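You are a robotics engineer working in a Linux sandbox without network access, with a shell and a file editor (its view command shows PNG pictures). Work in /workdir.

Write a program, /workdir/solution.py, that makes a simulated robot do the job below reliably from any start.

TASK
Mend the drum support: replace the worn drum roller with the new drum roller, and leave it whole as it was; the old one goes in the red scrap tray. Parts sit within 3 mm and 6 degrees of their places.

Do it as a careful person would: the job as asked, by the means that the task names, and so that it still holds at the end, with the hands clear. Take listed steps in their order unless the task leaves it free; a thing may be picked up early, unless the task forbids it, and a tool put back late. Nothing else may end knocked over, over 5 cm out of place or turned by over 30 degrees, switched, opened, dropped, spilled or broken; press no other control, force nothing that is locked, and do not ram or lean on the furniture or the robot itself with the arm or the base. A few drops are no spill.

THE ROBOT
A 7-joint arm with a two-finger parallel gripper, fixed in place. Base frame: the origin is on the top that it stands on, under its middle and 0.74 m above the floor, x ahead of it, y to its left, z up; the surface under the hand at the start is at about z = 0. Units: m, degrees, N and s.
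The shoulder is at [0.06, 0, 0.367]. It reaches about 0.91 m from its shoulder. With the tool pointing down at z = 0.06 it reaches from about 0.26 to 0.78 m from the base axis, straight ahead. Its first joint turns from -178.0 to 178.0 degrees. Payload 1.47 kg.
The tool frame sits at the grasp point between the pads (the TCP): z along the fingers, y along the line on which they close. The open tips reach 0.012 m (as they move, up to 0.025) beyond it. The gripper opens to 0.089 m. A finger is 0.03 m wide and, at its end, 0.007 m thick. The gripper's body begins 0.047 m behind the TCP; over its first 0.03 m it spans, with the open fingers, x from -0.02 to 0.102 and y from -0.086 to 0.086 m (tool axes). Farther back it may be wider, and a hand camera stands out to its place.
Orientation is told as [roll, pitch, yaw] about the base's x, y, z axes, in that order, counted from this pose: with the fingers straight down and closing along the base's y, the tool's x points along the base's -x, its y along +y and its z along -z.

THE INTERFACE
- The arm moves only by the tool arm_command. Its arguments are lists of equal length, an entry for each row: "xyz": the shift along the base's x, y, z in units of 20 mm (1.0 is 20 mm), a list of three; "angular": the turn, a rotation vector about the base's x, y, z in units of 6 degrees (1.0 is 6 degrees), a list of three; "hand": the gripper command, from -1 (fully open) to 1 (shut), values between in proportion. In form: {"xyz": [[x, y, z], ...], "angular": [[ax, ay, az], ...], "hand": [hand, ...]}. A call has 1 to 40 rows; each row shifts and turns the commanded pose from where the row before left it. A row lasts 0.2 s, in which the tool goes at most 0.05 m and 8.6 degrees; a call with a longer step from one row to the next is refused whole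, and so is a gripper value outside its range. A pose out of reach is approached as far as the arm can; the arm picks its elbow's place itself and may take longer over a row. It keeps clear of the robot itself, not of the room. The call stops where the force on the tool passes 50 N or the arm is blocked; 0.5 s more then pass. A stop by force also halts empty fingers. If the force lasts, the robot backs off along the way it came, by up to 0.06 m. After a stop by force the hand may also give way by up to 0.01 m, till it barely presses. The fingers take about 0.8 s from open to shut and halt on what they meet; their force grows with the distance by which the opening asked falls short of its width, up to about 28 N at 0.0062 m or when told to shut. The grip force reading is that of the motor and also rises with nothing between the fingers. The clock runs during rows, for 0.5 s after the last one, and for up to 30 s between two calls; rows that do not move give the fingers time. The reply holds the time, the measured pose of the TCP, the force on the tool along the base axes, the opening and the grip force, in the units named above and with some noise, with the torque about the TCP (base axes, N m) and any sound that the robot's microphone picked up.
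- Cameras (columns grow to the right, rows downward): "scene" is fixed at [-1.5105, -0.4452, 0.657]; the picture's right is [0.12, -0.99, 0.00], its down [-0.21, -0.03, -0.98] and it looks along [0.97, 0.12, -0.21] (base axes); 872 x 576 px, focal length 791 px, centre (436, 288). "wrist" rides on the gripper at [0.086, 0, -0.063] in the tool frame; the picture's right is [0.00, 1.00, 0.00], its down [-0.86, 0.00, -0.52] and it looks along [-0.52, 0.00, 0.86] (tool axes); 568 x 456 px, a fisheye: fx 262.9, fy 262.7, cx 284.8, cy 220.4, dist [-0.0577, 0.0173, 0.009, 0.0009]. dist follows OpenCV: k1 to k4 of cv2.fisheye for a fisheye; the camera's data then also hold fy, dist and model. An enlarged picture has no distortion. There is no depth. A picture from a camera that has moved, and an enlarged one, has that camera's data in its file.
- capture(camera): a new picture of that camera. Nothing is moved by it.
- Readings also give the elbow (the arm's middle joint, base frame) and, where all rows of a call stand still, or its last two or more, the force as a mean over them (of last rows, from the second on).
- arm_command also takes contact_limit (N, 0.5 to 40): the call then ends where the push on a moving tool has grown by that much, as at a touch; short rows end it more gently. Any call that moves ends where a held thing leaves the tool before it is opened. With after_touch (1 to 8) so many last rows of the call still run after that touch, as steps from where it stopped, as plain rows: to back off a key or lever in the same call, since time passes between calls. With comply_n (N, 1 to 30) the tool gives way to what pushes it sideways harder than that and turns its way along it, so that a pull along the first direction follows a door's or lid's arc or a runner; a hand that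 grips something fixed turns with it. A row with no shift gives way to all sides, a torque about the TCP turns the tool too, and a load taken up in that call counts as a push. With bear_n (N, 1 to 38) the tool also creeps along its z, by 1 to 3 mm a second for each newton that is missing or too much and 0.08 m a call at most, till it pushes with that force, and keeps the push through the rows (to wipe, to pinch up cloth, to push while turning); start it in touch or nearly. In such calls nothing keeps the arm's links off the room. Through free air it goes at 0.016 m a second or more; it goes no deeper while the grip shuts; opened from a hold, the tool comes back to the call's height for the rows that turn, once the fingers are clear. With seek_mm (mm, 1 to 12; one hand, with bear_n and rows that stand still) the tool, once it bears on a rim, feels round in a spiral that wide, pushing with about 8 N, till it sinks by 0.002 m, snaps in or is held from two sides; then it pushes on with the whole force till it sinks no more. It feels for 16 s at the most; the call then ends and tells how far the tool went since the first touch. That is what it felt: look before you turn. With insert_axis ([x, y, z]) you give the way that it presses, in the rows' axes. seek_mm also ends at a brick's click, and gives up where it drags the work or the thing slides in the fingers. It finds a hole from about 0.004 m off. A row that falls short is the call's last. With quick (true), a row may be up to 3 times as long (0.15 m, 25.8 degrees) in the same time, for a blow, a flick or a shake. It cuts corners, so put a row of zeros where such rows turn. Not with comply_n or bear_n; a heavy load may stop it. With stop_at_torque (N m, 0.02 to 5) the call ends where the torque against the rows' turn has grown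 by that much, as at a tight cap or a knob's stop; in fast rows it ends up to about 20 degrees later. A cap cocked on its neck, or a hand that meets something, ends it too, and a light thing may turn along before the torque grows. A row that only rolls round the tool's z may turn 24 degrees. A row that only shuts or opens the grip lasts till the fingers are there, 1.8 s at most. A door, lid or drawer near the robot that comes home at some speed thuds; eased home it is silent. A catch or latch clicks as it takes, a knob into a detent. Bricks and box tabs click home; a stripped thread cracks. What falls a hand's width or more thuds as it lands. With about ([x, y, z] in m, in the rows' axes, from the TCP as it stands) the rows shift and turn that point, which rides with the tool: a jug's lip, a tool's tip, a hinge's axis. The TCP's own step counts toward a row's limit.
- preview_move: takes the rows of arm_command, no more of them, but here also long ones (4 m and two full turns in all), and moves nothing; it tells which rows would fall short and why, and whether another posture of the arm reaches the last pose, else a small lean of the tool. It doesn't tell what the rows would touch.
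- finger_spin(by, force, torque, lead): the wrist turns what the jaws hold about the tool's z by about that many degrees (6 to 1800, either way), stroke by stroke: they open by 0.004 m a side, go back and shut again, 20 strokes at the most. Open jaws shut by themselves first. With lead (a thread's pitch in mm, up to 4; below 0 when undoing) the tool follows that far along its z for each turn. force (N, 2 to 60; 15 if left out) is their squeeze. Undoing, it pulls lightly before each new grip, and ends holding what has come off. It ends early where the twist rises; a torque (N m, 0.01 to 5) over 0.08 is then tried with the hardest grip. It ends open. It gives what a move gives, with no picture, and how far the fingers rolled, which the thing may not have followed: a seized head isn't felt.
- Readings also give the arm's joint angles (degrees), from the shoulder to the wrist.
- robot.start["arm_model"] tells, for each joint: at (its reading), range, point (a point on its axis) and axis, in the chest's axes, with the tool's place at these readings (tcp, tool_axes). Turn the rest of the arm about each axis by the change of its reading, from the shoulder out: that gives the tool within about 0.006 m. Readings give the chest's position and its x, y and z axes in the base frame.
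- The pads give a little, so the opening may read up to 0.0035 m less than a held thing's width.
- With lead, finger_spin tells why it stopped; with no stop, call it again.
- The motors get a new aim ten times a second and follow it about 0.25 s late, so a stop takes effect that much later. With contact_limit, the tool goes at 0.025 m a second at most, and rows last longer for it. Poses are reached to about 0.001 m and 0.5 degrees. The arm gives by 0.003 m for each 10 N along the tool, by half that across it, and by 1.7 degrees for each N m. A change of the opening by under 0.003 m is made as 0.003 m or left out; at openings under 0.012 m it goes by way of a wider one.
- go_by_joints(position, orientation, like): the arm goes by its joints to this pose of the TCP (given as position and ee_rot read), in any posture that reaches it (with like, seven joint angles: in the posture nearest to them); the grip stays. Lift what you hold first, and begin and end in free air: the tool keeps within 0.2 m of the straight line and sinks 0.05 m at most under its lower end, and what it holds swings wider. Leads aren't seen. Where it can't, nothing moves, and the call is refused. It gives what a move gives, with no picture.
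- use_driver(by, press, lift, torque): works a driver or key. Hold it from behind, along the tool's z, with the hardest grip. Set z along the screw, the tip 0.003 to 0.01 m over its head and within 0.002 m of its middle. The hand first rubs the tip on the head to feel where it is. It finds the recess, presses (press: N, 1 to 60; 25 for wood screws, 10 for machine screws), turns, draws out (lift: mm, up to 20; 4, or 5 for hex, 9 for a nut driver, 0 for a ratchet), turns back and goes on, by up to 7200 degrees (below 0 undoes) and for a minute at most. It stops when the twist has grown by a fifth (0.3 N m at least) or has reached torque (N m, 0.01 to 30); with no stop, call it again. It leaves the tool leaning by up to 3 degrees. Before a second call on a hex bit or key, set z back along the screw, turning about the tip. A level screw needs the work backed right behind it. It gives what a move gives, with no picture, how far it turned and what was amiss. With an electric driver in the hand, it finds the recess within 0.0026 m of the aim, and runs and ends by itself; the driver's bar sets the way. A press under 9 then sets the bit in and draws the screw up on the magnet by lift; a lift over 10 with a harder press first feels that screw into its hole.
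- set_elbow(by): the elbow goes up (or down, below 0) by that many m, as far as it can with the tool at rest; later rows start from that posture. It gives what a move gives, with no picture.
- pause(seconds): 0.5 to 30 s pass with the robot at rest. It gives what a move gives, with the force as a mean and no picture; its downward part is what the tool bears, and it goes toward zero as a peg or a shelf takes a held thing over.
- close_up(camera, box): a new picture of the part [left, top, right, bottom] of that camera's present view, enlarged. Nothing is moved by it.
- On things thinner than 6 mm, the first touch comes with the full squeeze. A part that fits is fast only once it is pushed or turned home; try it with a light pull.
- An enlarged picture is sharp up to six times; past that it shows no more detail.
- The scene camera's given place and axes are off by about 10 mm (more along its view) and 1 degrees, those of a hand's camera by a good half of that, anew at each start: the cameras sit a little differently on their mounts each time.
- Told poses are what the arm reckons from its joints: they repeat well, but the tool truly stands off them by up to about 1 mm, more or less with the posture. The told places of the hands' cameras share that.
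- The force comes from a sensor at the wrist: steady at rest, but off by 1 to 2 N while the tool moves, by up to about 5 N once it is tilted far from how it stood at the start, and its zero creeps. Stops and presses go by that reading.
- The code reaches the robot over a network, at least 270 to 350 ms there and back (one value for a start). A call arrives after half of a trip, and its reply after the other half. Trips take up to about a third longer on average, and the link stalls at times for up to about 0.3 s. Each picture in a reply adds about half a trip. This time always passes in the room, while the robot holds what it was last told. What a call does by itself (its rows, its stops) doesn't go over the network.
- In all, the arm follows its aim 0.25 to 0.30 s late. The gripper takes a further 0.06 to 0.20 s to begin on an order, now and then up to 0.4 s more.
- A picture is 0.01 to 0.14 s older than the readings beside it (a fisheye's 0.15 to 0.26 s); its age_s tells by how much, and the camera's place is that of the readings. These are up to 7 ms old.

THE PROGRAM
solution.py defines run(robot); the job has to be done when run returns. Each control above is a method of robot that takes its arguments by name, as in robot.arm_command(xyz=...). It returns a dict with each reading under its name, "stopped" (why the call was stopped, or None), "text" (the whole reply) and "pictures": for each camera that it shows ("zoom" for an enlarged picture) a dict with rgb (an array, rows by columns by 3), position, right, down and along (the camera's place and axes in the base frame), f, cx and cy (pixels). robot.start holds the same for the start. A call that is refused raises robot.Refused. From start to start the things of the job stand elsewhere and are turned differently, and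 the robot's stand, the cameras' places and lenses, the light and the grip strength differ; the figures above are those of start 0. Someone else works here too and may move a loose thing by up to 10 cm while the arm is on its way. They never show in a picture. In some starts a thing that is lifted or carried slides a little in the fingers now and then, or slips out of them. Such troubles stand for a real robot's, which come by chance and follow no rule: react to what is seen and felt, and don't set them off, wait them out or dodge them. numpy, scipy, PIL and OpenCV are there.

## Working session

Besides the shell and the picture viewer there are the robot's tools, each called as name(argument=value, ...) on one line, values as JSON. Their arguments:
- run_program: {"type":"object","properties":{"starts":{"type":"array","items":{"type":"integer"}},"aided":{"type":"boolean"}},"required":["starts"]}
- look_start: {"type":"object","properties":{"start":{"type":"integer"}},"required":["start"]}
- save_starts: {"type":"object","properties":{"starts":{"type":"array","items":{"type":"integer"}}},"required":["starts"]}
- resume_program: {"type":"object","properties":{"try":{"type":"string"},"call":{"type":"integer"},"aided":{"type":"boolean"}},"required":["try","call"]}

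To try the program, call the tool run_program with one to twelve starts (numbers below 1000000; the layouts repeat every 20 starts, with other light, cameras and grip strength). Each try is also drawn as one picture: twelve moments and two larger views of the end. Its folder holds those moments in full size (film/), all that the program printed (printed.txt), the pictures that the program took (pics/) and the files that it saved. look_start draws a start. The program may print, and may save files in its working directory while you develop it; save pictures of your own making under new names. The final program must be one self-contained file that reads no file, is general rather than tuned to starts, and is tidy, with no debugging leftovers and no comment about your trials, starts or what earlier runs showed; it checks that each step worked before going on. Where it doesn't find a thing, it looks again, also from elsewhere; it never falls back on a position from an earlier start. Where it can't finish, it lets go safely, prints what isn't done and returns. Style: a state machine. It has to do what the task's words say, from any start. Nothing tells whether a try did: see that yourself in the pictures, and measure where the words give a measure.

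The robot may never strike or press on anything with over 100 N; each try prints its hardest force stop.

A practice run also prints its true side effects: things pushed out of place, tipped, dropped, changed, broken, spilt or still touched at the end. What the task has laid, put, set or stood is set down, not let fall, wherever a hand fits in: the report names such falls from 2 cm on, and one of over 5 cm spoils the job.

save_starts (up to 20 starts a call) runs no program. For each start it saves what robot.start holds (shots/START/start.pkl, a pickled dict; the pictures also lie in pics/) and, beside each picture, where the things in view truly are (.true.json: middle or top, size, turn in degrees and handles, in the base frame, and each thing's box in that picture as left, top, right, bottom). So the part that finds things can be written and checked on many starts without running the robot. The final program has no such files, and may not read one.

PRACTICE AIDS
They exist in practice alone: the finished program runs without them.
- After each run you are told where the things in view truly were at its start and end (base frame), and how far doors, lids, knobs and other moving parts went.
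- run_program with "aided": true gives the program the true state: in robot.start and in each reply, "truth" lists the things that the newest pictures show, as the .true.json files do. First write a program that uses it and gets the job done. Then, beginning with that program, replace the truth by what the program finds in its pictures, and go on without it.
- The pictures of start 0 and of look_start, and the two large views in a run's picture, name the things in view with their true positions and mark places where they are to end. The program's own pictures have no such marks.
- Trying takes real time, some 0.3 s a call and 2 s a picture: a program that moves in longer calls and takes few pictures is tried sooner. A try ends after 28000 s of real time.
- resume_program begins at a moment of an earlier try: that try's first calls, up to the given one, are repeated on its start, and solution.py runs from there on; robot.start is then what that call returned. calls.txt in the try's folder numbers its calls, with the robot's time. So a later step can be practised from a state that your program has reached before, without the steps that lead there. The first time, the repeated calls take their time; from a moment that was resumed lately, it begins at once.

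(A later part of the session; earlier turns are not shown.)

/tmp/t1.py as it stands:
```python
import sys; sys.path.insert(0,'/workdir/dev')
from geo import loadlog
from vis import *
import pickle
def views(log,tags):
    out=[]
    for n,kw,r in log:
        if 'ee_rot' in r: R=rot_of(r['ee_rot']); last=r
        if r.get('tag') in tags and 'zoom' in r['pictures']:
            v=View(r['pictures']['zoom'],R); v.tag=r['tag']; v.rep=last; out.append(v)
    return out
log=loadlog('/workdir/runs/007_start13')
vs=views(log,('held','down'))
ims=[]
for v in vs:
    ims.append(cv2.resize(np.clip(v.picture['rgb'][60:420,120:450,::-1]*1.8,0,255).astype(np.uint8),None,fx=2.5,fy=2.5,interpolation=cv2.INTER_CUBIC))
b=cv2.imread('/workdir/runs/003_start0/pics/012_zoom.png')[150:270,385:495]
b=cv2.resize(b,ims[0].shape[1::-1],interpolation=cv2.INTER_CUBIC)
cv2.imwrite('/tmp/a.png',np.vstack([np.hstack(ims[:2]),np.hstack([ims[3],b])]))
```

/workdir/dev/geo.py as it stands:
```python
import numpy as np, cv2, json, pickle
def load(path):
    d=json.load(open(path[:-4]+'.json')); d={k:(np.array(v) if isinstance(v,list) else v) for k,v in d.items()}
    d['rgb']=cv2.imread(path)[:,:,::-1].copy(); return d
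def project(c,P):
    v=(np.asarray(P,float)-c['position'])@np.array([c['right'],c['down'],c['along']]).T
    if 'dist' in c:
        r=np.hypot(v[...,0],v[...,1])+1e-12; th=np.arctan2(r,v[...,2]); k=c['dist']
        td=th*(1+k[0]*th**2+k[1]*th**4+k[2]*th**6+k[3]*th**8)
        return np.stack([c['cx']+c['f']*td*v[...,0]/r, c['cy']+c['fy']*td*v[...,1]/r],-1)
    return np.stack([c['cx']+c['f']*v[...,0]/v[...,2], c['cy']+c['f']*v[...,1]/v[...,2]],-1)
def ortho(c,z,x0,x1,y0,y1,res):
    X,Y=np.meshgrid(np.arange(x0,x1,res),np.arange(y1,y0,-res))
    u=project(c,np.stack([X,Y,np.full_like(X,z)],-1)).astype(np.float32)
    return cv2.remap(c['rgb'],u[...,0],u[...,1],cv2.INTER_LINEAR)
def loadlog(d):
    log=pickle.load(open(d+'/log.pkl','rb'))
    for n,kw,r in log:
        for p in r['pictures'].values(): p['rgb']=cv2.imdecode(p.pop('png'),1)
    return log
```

```bash
cd /workdir; cat dev/vis.py; cat /tmp/t2.py; cat dev/sheet.py
```

```text
import numpy as np, cv2
from scipy.optimize import least_squares
from scipy.spatial.transform import Rotation
UP=np.array([0.,0,1])
DOWNWARD = np.diag([-1.0, 1.0, -1.0])
def unit(v): return v/np.linalg.norm(v,axis=-1,keepdims=True)
def turn(rotvec): return Rotation.from_rotvec(rotvec).as_matrix()
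def rot_of(ee): return Rotation.from_euler('xyz', ee, degrees=True).as_matrix() @ DOWNWARD

class View:
    def __init__(self, picture, tool_axes, mount=np.zeros(6)):
        self.picture, self.tool_axes = picture, tool_axes
        self.rgb = cv2.GaussianBlur(picture["rgb"].astype(np.float32), (0, 0), 0.8)
        self.centre = np.array([picture["cx"], picture["cy"]])
        self.focal = np.array([picture["f"], picture.get("fy", picture["f"])])
        self.dist = picture.get("dist")
        self.remount(mount)
    def remount(self, mount):
        told = np.column_stack([self.picture[k] for k in ("right", "down", "along")])
        self.axes = turn(self.tool_axes @ mount[3:]) @ told
        self.origin = self.picture["position"] + self.tool_axes @ mount[:3]
    def _bend(self, angle):
        return angle * np.polyval([*self.dist[::-1], 1.0], angle ** 2)
    def project(self, points):
        v = (np.asarray(points, float) - self.origin) @ self.axes
        if self.dist is None:
            return self.centre + self.focal * v[..., :2] / np.maximum(v[..., 2:], 1e-6)
        off = np.linalg.norm(v[..., :2], axis=-1, keepdims=True) + 1e-12
        return self.centre + self.focal * v[..., :2] / off * self._bend(np.arctan2(off, v[..., 2:]))
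    def rays(self, pixels):
        q = (np.asarray(pixels, float) - self.centre) / self.focal
        off = np.linalg.norm(q, axis=-1, keepdims=True) + 1e-12
        angles = np.linspace(0, 1.5, 600)
        angle = np.arctan(off) if self.dist is None else np.interp(off, self._bend(angles), angles)
        return np.concatenate([q / off * np.sin(angle), np.cos(angle)], -1) @ self.axes.T
    def on_level(self, pixels, z):
        rays = self.rays(pixels)
        return self.origin + rays * (z - self.origin[2]) / np.minimum(rays[..., 2:], -1e-3)
    def colours(self, pixels):
        p = pixels.astype(np.float32)
        return cv2.remap(self.rgb, p[..., 0], p[..., 1], cv2.INTER_LINEAR, borderMode=cv2.BORDER_REPLICATE)
    def shows(self, pixels, margin=3):
        return np.all((pixels > margin) & (pixels < np.array(self.rgb.shape[1::-1]) - 1 - margin), -1)

def ring(r,z,n=48,at=(0,0)):
    a=np.arange(n)*2*np.pi/n
    c,s=np.cos(a),np.sin(a)
    return np.stack([np.column_stack([at[0]+r*c,at[1]+r*s,np.full(n,z)]),np.column_stack([-s,c,0*a])],1)
def line(p,q,n):
    p,q=np.array(p,float),np.array(q,float)
    return np.stack([p+np.linspace(0.04,0.96,n)[:,None]*(q-p),np.tile(unit(q-p),(n,1))],1)
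def placed(edges,R,t):
    e=edges@R.T; e[:,0]+=t; return e
def outline(view,profile,R,t,n=72):
    e=np.concatenate([ring(r,z,n) for r,z in profile])
    px=view.project(e[:,0]@R.T+t)
    idx=cv2.convexHull(px.astype(np.float32),returnPoints=False)[:,0]
    return e[idx]
def match(view,edges,reach):
    """edges in world; reach in m"""
    px=view.project(edges[:,0]); tang=unit(view.project(edges[:,0]+1e-4*edges[:,1])-px)
    normal=tang[:,::-1]*[1,-1]
    scale=view.focal[0]/np.linalg.norm(edges[:,0]-view.origin,axis=1)
    w=max(2.5,reach*np.median(scale)); steps=np.arange(-np.ceil(w)-1,np.ceil(w)+1.1,0.5)
    lines=px[:,None]+steps[None,:,None]*normal[:,None]
    c=sum(view.colours(lines+k*tang[:,None]) for k in (-1.5,0,1.5))/3
    c=np.sqrt(c+10)
    g=np.linalg.norm(c[:,2:]-c[:,:-2],axis=-1); steps=steps[1:-1]
    peak=(g[:,1:-1]>=g[:,2:])&(g[:,1:-1]>=g[:,:-2])
    k=np.argmax(peak*g[:,1:-1]*np.exp(-0.5*(steps[1:-1]/w)**2),1)+1
    i=np.arange(len(px)); a,b,c=g[i,k-1],g[i,k],g[i,k+1]
    d=steps[k]+0.25*np.clip((a-c)/np.minimum(a-2*b+c,-1e-6),-2,2)
    weight=np.clip(b/0.5,0,1)*view.shows(px,w+2)*peak[i,k-1]
    return px+d[:,None]*normal,normal,weight,scale
def fit(view,model,pose_of,x0,sigma,reaches=(0.003,0.0015,0.0006)):
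    x0=np.array(x0,float); sigma=np.array(sigma,float); u=np.zeros(len(x0))
    for reach in reaches:
        R,t=pose_of(x0+u*sigma); edges=model(view,R,t)
        target,normal,weight,scale=match(view,placed(edges,R,t),reach)
        def miss(u):
            R,t=pose_of(x0+u*sigma)
            return np.sum((view.project(edges[:,0]@R.T+t)-target)*normal,1)/scale
        s=max(reach/4,0.4/np.median(scale))
        def res(u):
            m=miss(u)/s
            return np.concatenate([weight*np.sign(m)*np.sqrt(np.log1p(m*m)),u*0.5])
        u=least_squares(res,u,max_nfev=25).x
    m=miss(u)
    good=np.mean(weight*(np.abs(m*scale)<np.maximum(0.0003*scale,0.8)))
    return x0+u*sigma,good,(edges,m,weight,target)
def blue(rgb):
    r,g,b=np.moveaxis(rgb+4.0,-1,0)
    return (b>1.55*r)&(b>1.22*g)
def blobs(view,mask,z,across):
    n,lab,stats,cen=cv2.connectedComponentsWithStats(cv2.morphologyEx(mask.astype(np.uint8),cv2.MORPH_OPEN,np.ones((3,3))))
    out=[]
    for i in range(1,n):
        p=view.on_level(cen[i],z); size=np.sqrt(stats[i,4]*4/np.pi)*np.linalg.norm(p-view.origin)/view.focal[0]
        if across[0]<size<across[1]: out.append(p)
    return out
def slide(view,edges,span,step):
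    g=np.arange(-span,span+step/2,step); shifts=np.stack(np.meshgrid(g,g,[0.]),-1).reshape(-1,3)
    px0=view.project(edges[:,0]); normal=unit(view.project(edges[:,0]+1e-4*edges[:,1])-px0)[:,::-1]*[1,-1]
    w=max(1.2,0.8*step*view.focal[0]/np.linalg.norm(edges[0,0]-view.origin))
    px=view.project(edges[None,:,0]+shifts[:,None])
    c=np.linalg.norm(np.sqrt(view.colours(px+w*normal)+10)-np.sqrt(view.colours(px-w*normal)+10),axis=-1)
    score=np.mean(np.tanh(c/2.5)*view.shows(px),1)
    k=np.argmax(score); return shifts[k],score[k]
exec(open('/tmp/t1.py').read().split("log=loadlog")[0])
HEAD=[(0.0129,0.014),(0.0129,0.019),(0.0119,0.020)]
I=np.eye(3)
def draw(v,R,t,info):
    im=v.picture['rgb'][:,:,::-1].copy(); e,m,w,tg=info
    for p,q in zip(v.project(e[:,0]@R.T+t),tg):
        cv2.circle(im,tuple(np.round(p*16).astype(int)),12,(0,255,0),-1,cv2.LINE_AA,4); cv2.circle(im,tuple(np.round(q*16).astype(int)),10,(0,0,255),-1,cv2.LINE_AA,4)
    return im
def cap_in(v,P):
    model=lambda view,R,t: outline(view,HEAD,R,t)
    t=np.array([*P[:2],0.063]); s,sc=slide(v,placed(model(v,I,t),I,t),0.006,0.0006)
    x,good,info=fit(v,model,lambda x:(I,x),t+s,[0.003]*3,(0.0015,0.0006))
    return x,good,info
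res={}
for s in (1,2,3,4,5,6,7,9,11,13):
    log=loadlog(f'/workdir/runs/007_start{s}')
    T=log[0][2]['truth']; C=[np.array([t for t in T if t['name']==n][0]['centre']) for n in ('worn drum roller','idler pulley')]
    vs=views(log,('cal','hover','down'))[:6]
    obs=[]
    for i,v in enumerate(vs):
        bl=blobs(v,blue(v.rgb),0.078,(0.018,0.045))
        for k in range(2):
            near=[b for b in bl if np.linalg.norm(b[:2]-C[k][:2])<0.02]
            if not near or (i>3 and k==1): continue
            x,good,info=cap_in(v,near[0]); top=x+[0,0,0.0185]
            obs.append((v,k,v.project(top),np.linalg.norm(top-v.origin),good))
    def resid(x,use):
        r=[]
        for v,k,px,rng,good in use:
            v.remount(x[:6]); P=np.array([*x[6+2*k:8+2*k],x[10]]); d=np.linalg.norm(P-v.origin)
            r+=[*((v.project(P)-px)*d/v.focal[0]/0.0002),(d-rng)/(0.015*d)]
        return np.array(r+list(x[:3]/0.005)+list(x[3:6]/0.01)+[(x[10]-0.0815)/0.0005,(np.linalg.norm(x[6:8]-x[8:10])-0.15)/0.0003])
    use=[o for o in obs if o[0].tag=='cal']
    x=least_squares(resid,np.r_[np.zeros(6),C[0][:2],C[1][:2],0.0815],args=(use,),x_scale=1e-3).x
    r=resid(x,obs)[:-8].reshape(-1,3)
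    print(s,'mount',np.round(x[:3]*1000,1),np.round(np.degrees(x[3:6]),2),'errA',np.round((x[6:8]-C[0][:2])*1000,1),'errB',np.round((x[8:10]-C[1][:2])*1000,1),'z',round(x[10],4),'L',round(np.linalg.norm(x[6:8]-x[8:10]),4))
    print('   u',np.round(r[:,0]*0.2,2)); print('   v',np.round(r[:,1]*0.2,2)); print('   r%',np.round(r[:,2]*1.5,1)); print('   good',np.round([o[4] for o in obs],2))
    res[s]=x
pickle.dump(res,open('/tmp/cal.pkl','wb'))
import cv2,glob,numpy as np,sys,os
def sheet(fs,out,cols=4,size=420):
    ims=[]
    for f in fs:
        i=cv2.imread(f); h,w=i.shape[:2]; s=size/max(h,w); i=cv2.resize(i,None,fx=s,fy=s,interpolation=cv2.INTER_AREA)
        c=np.zeros((size,size,3),np.uint8); c[:i.shape[0],:i.shape[1]]=i[:size,:size]
        cv2.putText(c,os.path.basename(f)[:-4],(5,20),0,0.6,(0,255,255),2); ims.append(c)
    while len(ims)%cols: ims.append(np.zeros_like(ims[0]))
    cv2.imwrite(out,np.vstack([np.hstack(ims[i:i+cols]) for i in range(0,len(ims),cols)]))
if __name__=='__main__':
    sheet(sys.argv[4:],sys.argv[1],int(sys.argv[2]),int(sys.argv[3]))
```

View /workdir/start0/pics/000_wrist.png

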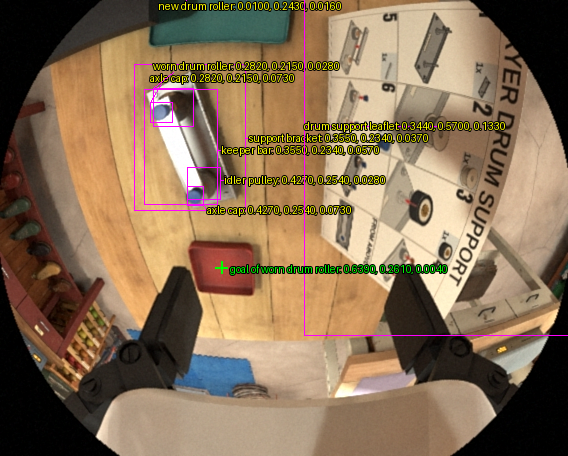

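```bash
cd /workdir; cat solution.py | sed -n 66,103p; cat /tmp/t1.py | head -20; ls runs/007_start1/pics | head -50; ls runs/004_start0/pics runs/005_start0/pics runs/006_start0/pics | head -120
```

```text
        pickle.dump(s.log,open('log.pkl','wb'))
def wrap(d): return (d+180)%360-180
def run(robot):
    robot=Recorder(robot)
    try: survey(robot)
    finally: robot.save()
def survey(robot):
    a=Arm(robot); s=robot.start
    A=np.array(thing(s,'worn drum roller')[0]['centre'][:2]); B=np.array(thing(s,'idler pulley')[0]['centre'][:2])
    ex=(B-A)/np.linalg.norm(B-A); ey=np.array([-ex[1],ex[0]]); M=(A+B)/2
    yaw=np.degrees(np.arctan2(ex[1],ex[0]))
    az=np.degrees(np.arctan2(M[1],M[0]-0.06))
    if abs(wrap(az-yaw-180))>90: yaw+=180
    R=Rz(yaw)@R0
    a.move([*a.cp[:2],max(a.cp[2],0.36)]); a.move([*M,0.36])
    brief(a.joints([*M,0.33],R,[az,0,0,110,0,70,wrap(az-yaw-180)]),'gbj')
    robot.tag='over'; robot.capture(camera='wrist')
    for dy,z in ((0,0.27),(70,0.20),(-70,0.20),(0,0.17)):
        brief(a.move([*M,z],Rz(yaw+dy)@R0,still=2),'view')
        robot.tag='cal'; zoom(a,[*M,0.08],min(150,135*0.17/(z-0.01)))
    for P in (A,B):
        a.hand=hand_for(0.05); z=0.0918
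        a.move([*P,0.135],R,still=2); robot.tag='hover'; zoom(a,[*P,0.075])
        a.move([*P,z],R,step=0.015,still=2); robot.tag='down'; zoom(a,[*P,0.075],60)
        g=a.grip(1); F=[]
        for i in range(16):
            r=a.move(a.cp+[0,0,0.0012],still=2); F.append((r['wrist_force'][2],round((a.p[2]-z)*1000,1)))
            if 'pop' in r['text']: break
        print('PULL grip',g['finger_force'],F,'pop' in r['text'])
        a.move([*P,z+0.03],R,step=0.01,still=2); robot.tag='held'; zoom(a,[*P,0.075+0.03],70)
        a.move([*P,z-0.002],R,step=0.003,contact_limit=4); F=[]
        for i in range(10):
            r=a.move(a.cp-[0,0,0.0015],still=2); F.append((r['wrist_force'][2],round((a.p[2]-z)*1000,1)))
            if 'snap' in r['text']: break
        print('PUSH',F,'snap' in r['text'])
        a.grip(hand_for(0.05)); a.move([*P,0.14],R)
    a.move([*M,0.3],R)
    robot.tag='end'; r=robot.capture(camera='wrist'); print(thing(r,'support bracket'))
import sys; sys.path.insert(0,'/workdir/dev')
from geo import loadlog
from vis import *
import pickle
def views(log,tags):
    out=[]
    for n,kw,r in log:
        if 'ee_rot' in r: R=rot_of(r['ee_rot']); last=r
        if r.get('tag') in tags and 'zoom' in r['pictures']:
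            v=View(r['pictures']['zoom'],R); v.tag=r['tag']; v.rep=last; out.append(v)
    return out
log=loadlog('/workdir/runs/007_start13')
vs=views(log,('held','down'))
ims=[]
for v in vs:
    ims.append(cv2.resize(np.clip(v.picture['rgb'][60:420,120:450,::-1]*1.8,0,255).astype(np.uint8),None,fx=2.5,fy=2.5,interpolation=cv2.INTER_CUBIC))
b=cv2.imread('/workdir/runs/003_start0/pics/012_zoom.png')[150:270,385:495]
b=cv2.resize(b,ims[0].shape[1::-1],interpolation=cv2.INTER_CUBIC)
cv2.imwrite('/tmp/a.png',np.vstack([np.hstack(ims[:2]),np.hstack([ims[3],b])]))
000_scene.json
000_scene.png
000_wrist.json
000_wrist.png
005_wrist.json
005_wrist.png
007_zoom.json
007_zoom.png
010_zoom.json
010_zoom.png
013_zoom.json
013_zoom.png
015_zoom.json
015_zoom.png
018_zoom.json
018_zoom.png
020_zoom.json
020_zoom.png
029_zoom.json
029_zoom.png
043_zoom.json
043_zoom.png
045_zoom.json
045_zoom.png
054_zoom.json
054_zoom.png
067_wrist.json
067_wrist.png
runs/004_start0/pics:
000_scene.json
000_scene.png
000_wrist.json
000_wrist.png
004_wrist.json
004_wrist.png
006_zoom.json
006_zoom.png
008_zoom.json
008_zoom.png
011_zoom.json
011_zoom.png
017_zoom.json
017_zoom.png
025_zoom.json
025_zoom.png
027_zoom.json
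027_zoom.png
029_zoom.json
029_zoom.png
032_zoom.json
032_zoom.png
038_zoom.json
038_zoom.png
046_zoom.json
046_zoom.png
048_zoom.json
048_zoom.png
050_zoom.json
050_zoom.png
053_zoom.json
053_zoom.png
059_zoom.json
059_zoom.png
067_zoom.json
067_zoom.png
069_zoom.json
069_zoom.png
071_zoom.json
071_zoom.png
074_zoom.json
074_zoom.png
080_zoom.json
080_zoom.png
088_zoom.json
088_zoom.png
090_zoom.json
090_zoom.png
093_zoom.json
093_zoom.png
095_zoom.json
095_zoom.png
101_zoom.json
101_zoom.png
109_zoom.json
109_zoom.png
111_zoom.json
111_zoom.png
113_zoom.json
113_zoom.png
116_wrist.json
116_wrist.png

runs/005_start0/pics:
000_scene.json
000_scene.png
000_wrist.json
000_wrist.png
066_wrist.json
066_wrist.png
069_wrist.json
069_wrist.png
071_wrist.json
071_wrist.png
073_wrist.json
073_wrist.png

runs/006_start0/pics:
117_wrist.json
117_wrist.png
121_zoom.json
121_zoom.png
130_zoom.json
130_zoom.png
133_zoom.json
133_zoom.png
137_zoom.json
137_zoom.png
144_zoom.json
144_zoom.png
147_zoom.json
147_zoom.png
151_zoom.json
151_zoom.png
158_zoom.json
158_zoom.png
160_zoom.json
160_zoom.png
165_zoom.json
165_zoom.png
171_zoom.json
171_zoom.png
174_zoom.json
174_zoom.png
186_zoom.json
186_zoom.png
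193_zoom.json
193_zoom.png
195_zoom.json
195_zoom.png
```

```bash
cd /workdir; python dev/sheet.py /tmp/s.png 4 480 $(ls runs/007_start1/pics/*.png | head -16)
```

```text
(no output)
```

View /tmp/s.png

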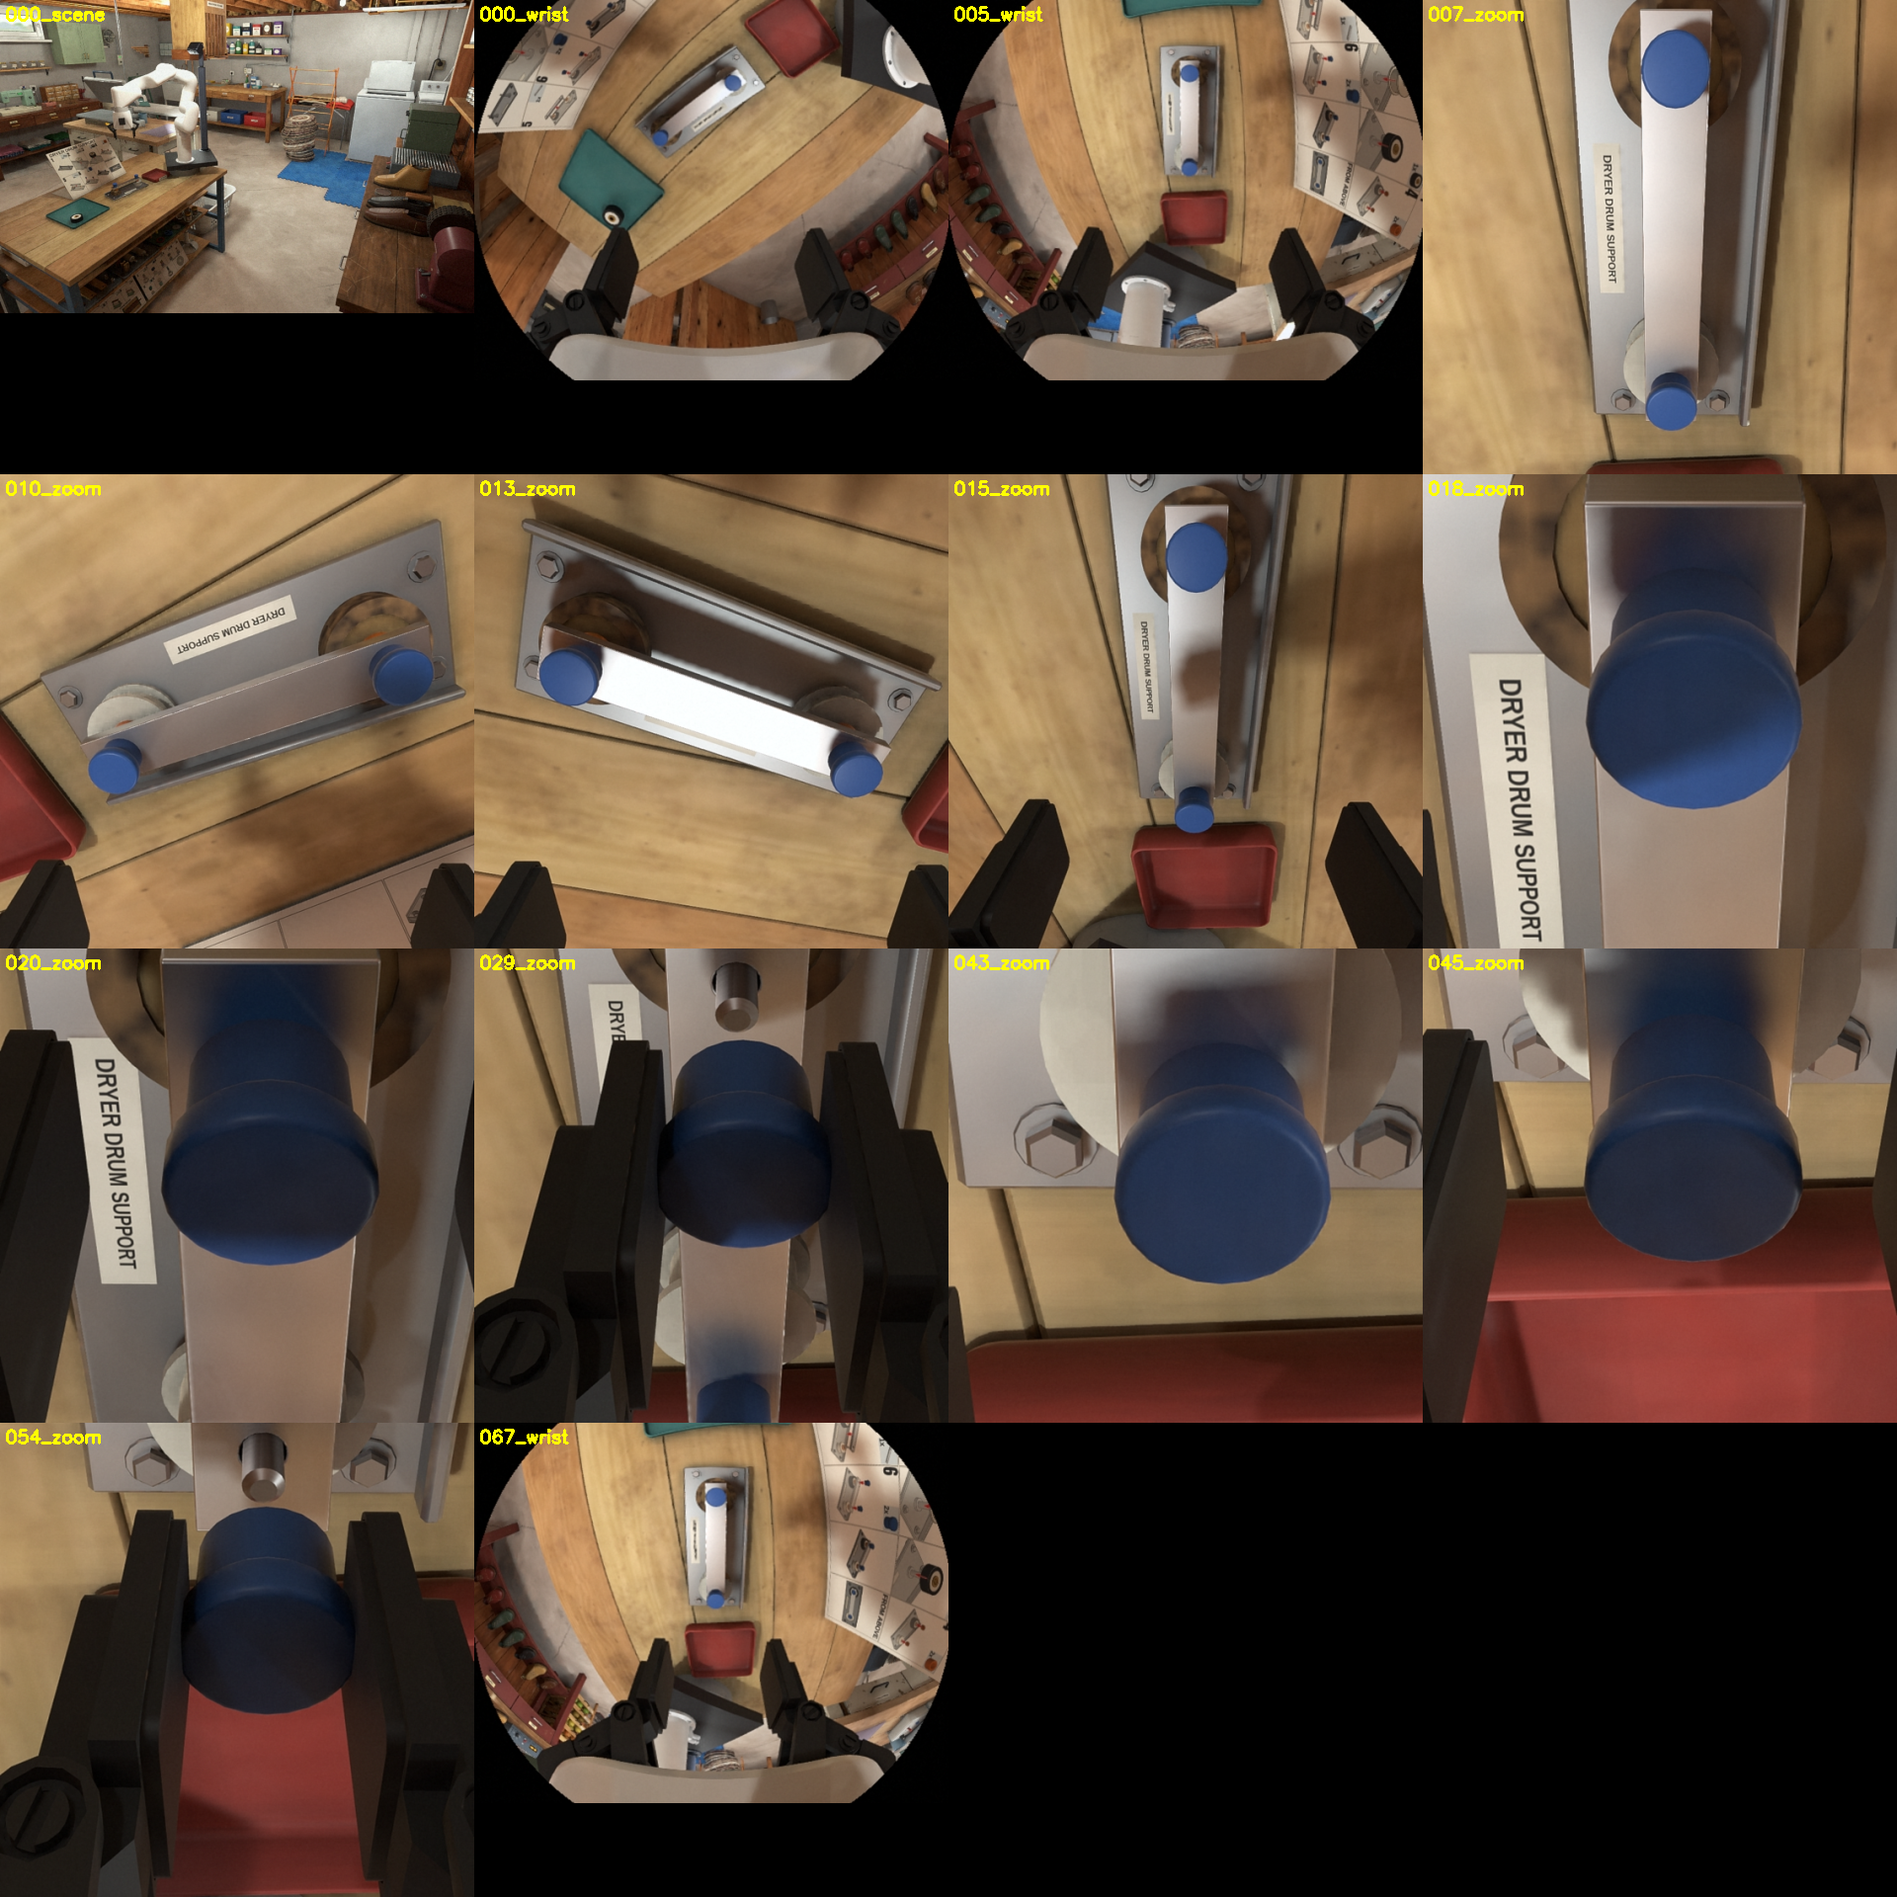

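```bash
cd /workdir; python dev/sheet.py /tmp/s.png 5 400 $(ls runs/004_start0/pics/*.png | tail -20); python dev/sheet.py /tmp/s2.png 4 480 $(ls runs/006_start0/pics/*.png | head -16)
```

```text
(no output)
```

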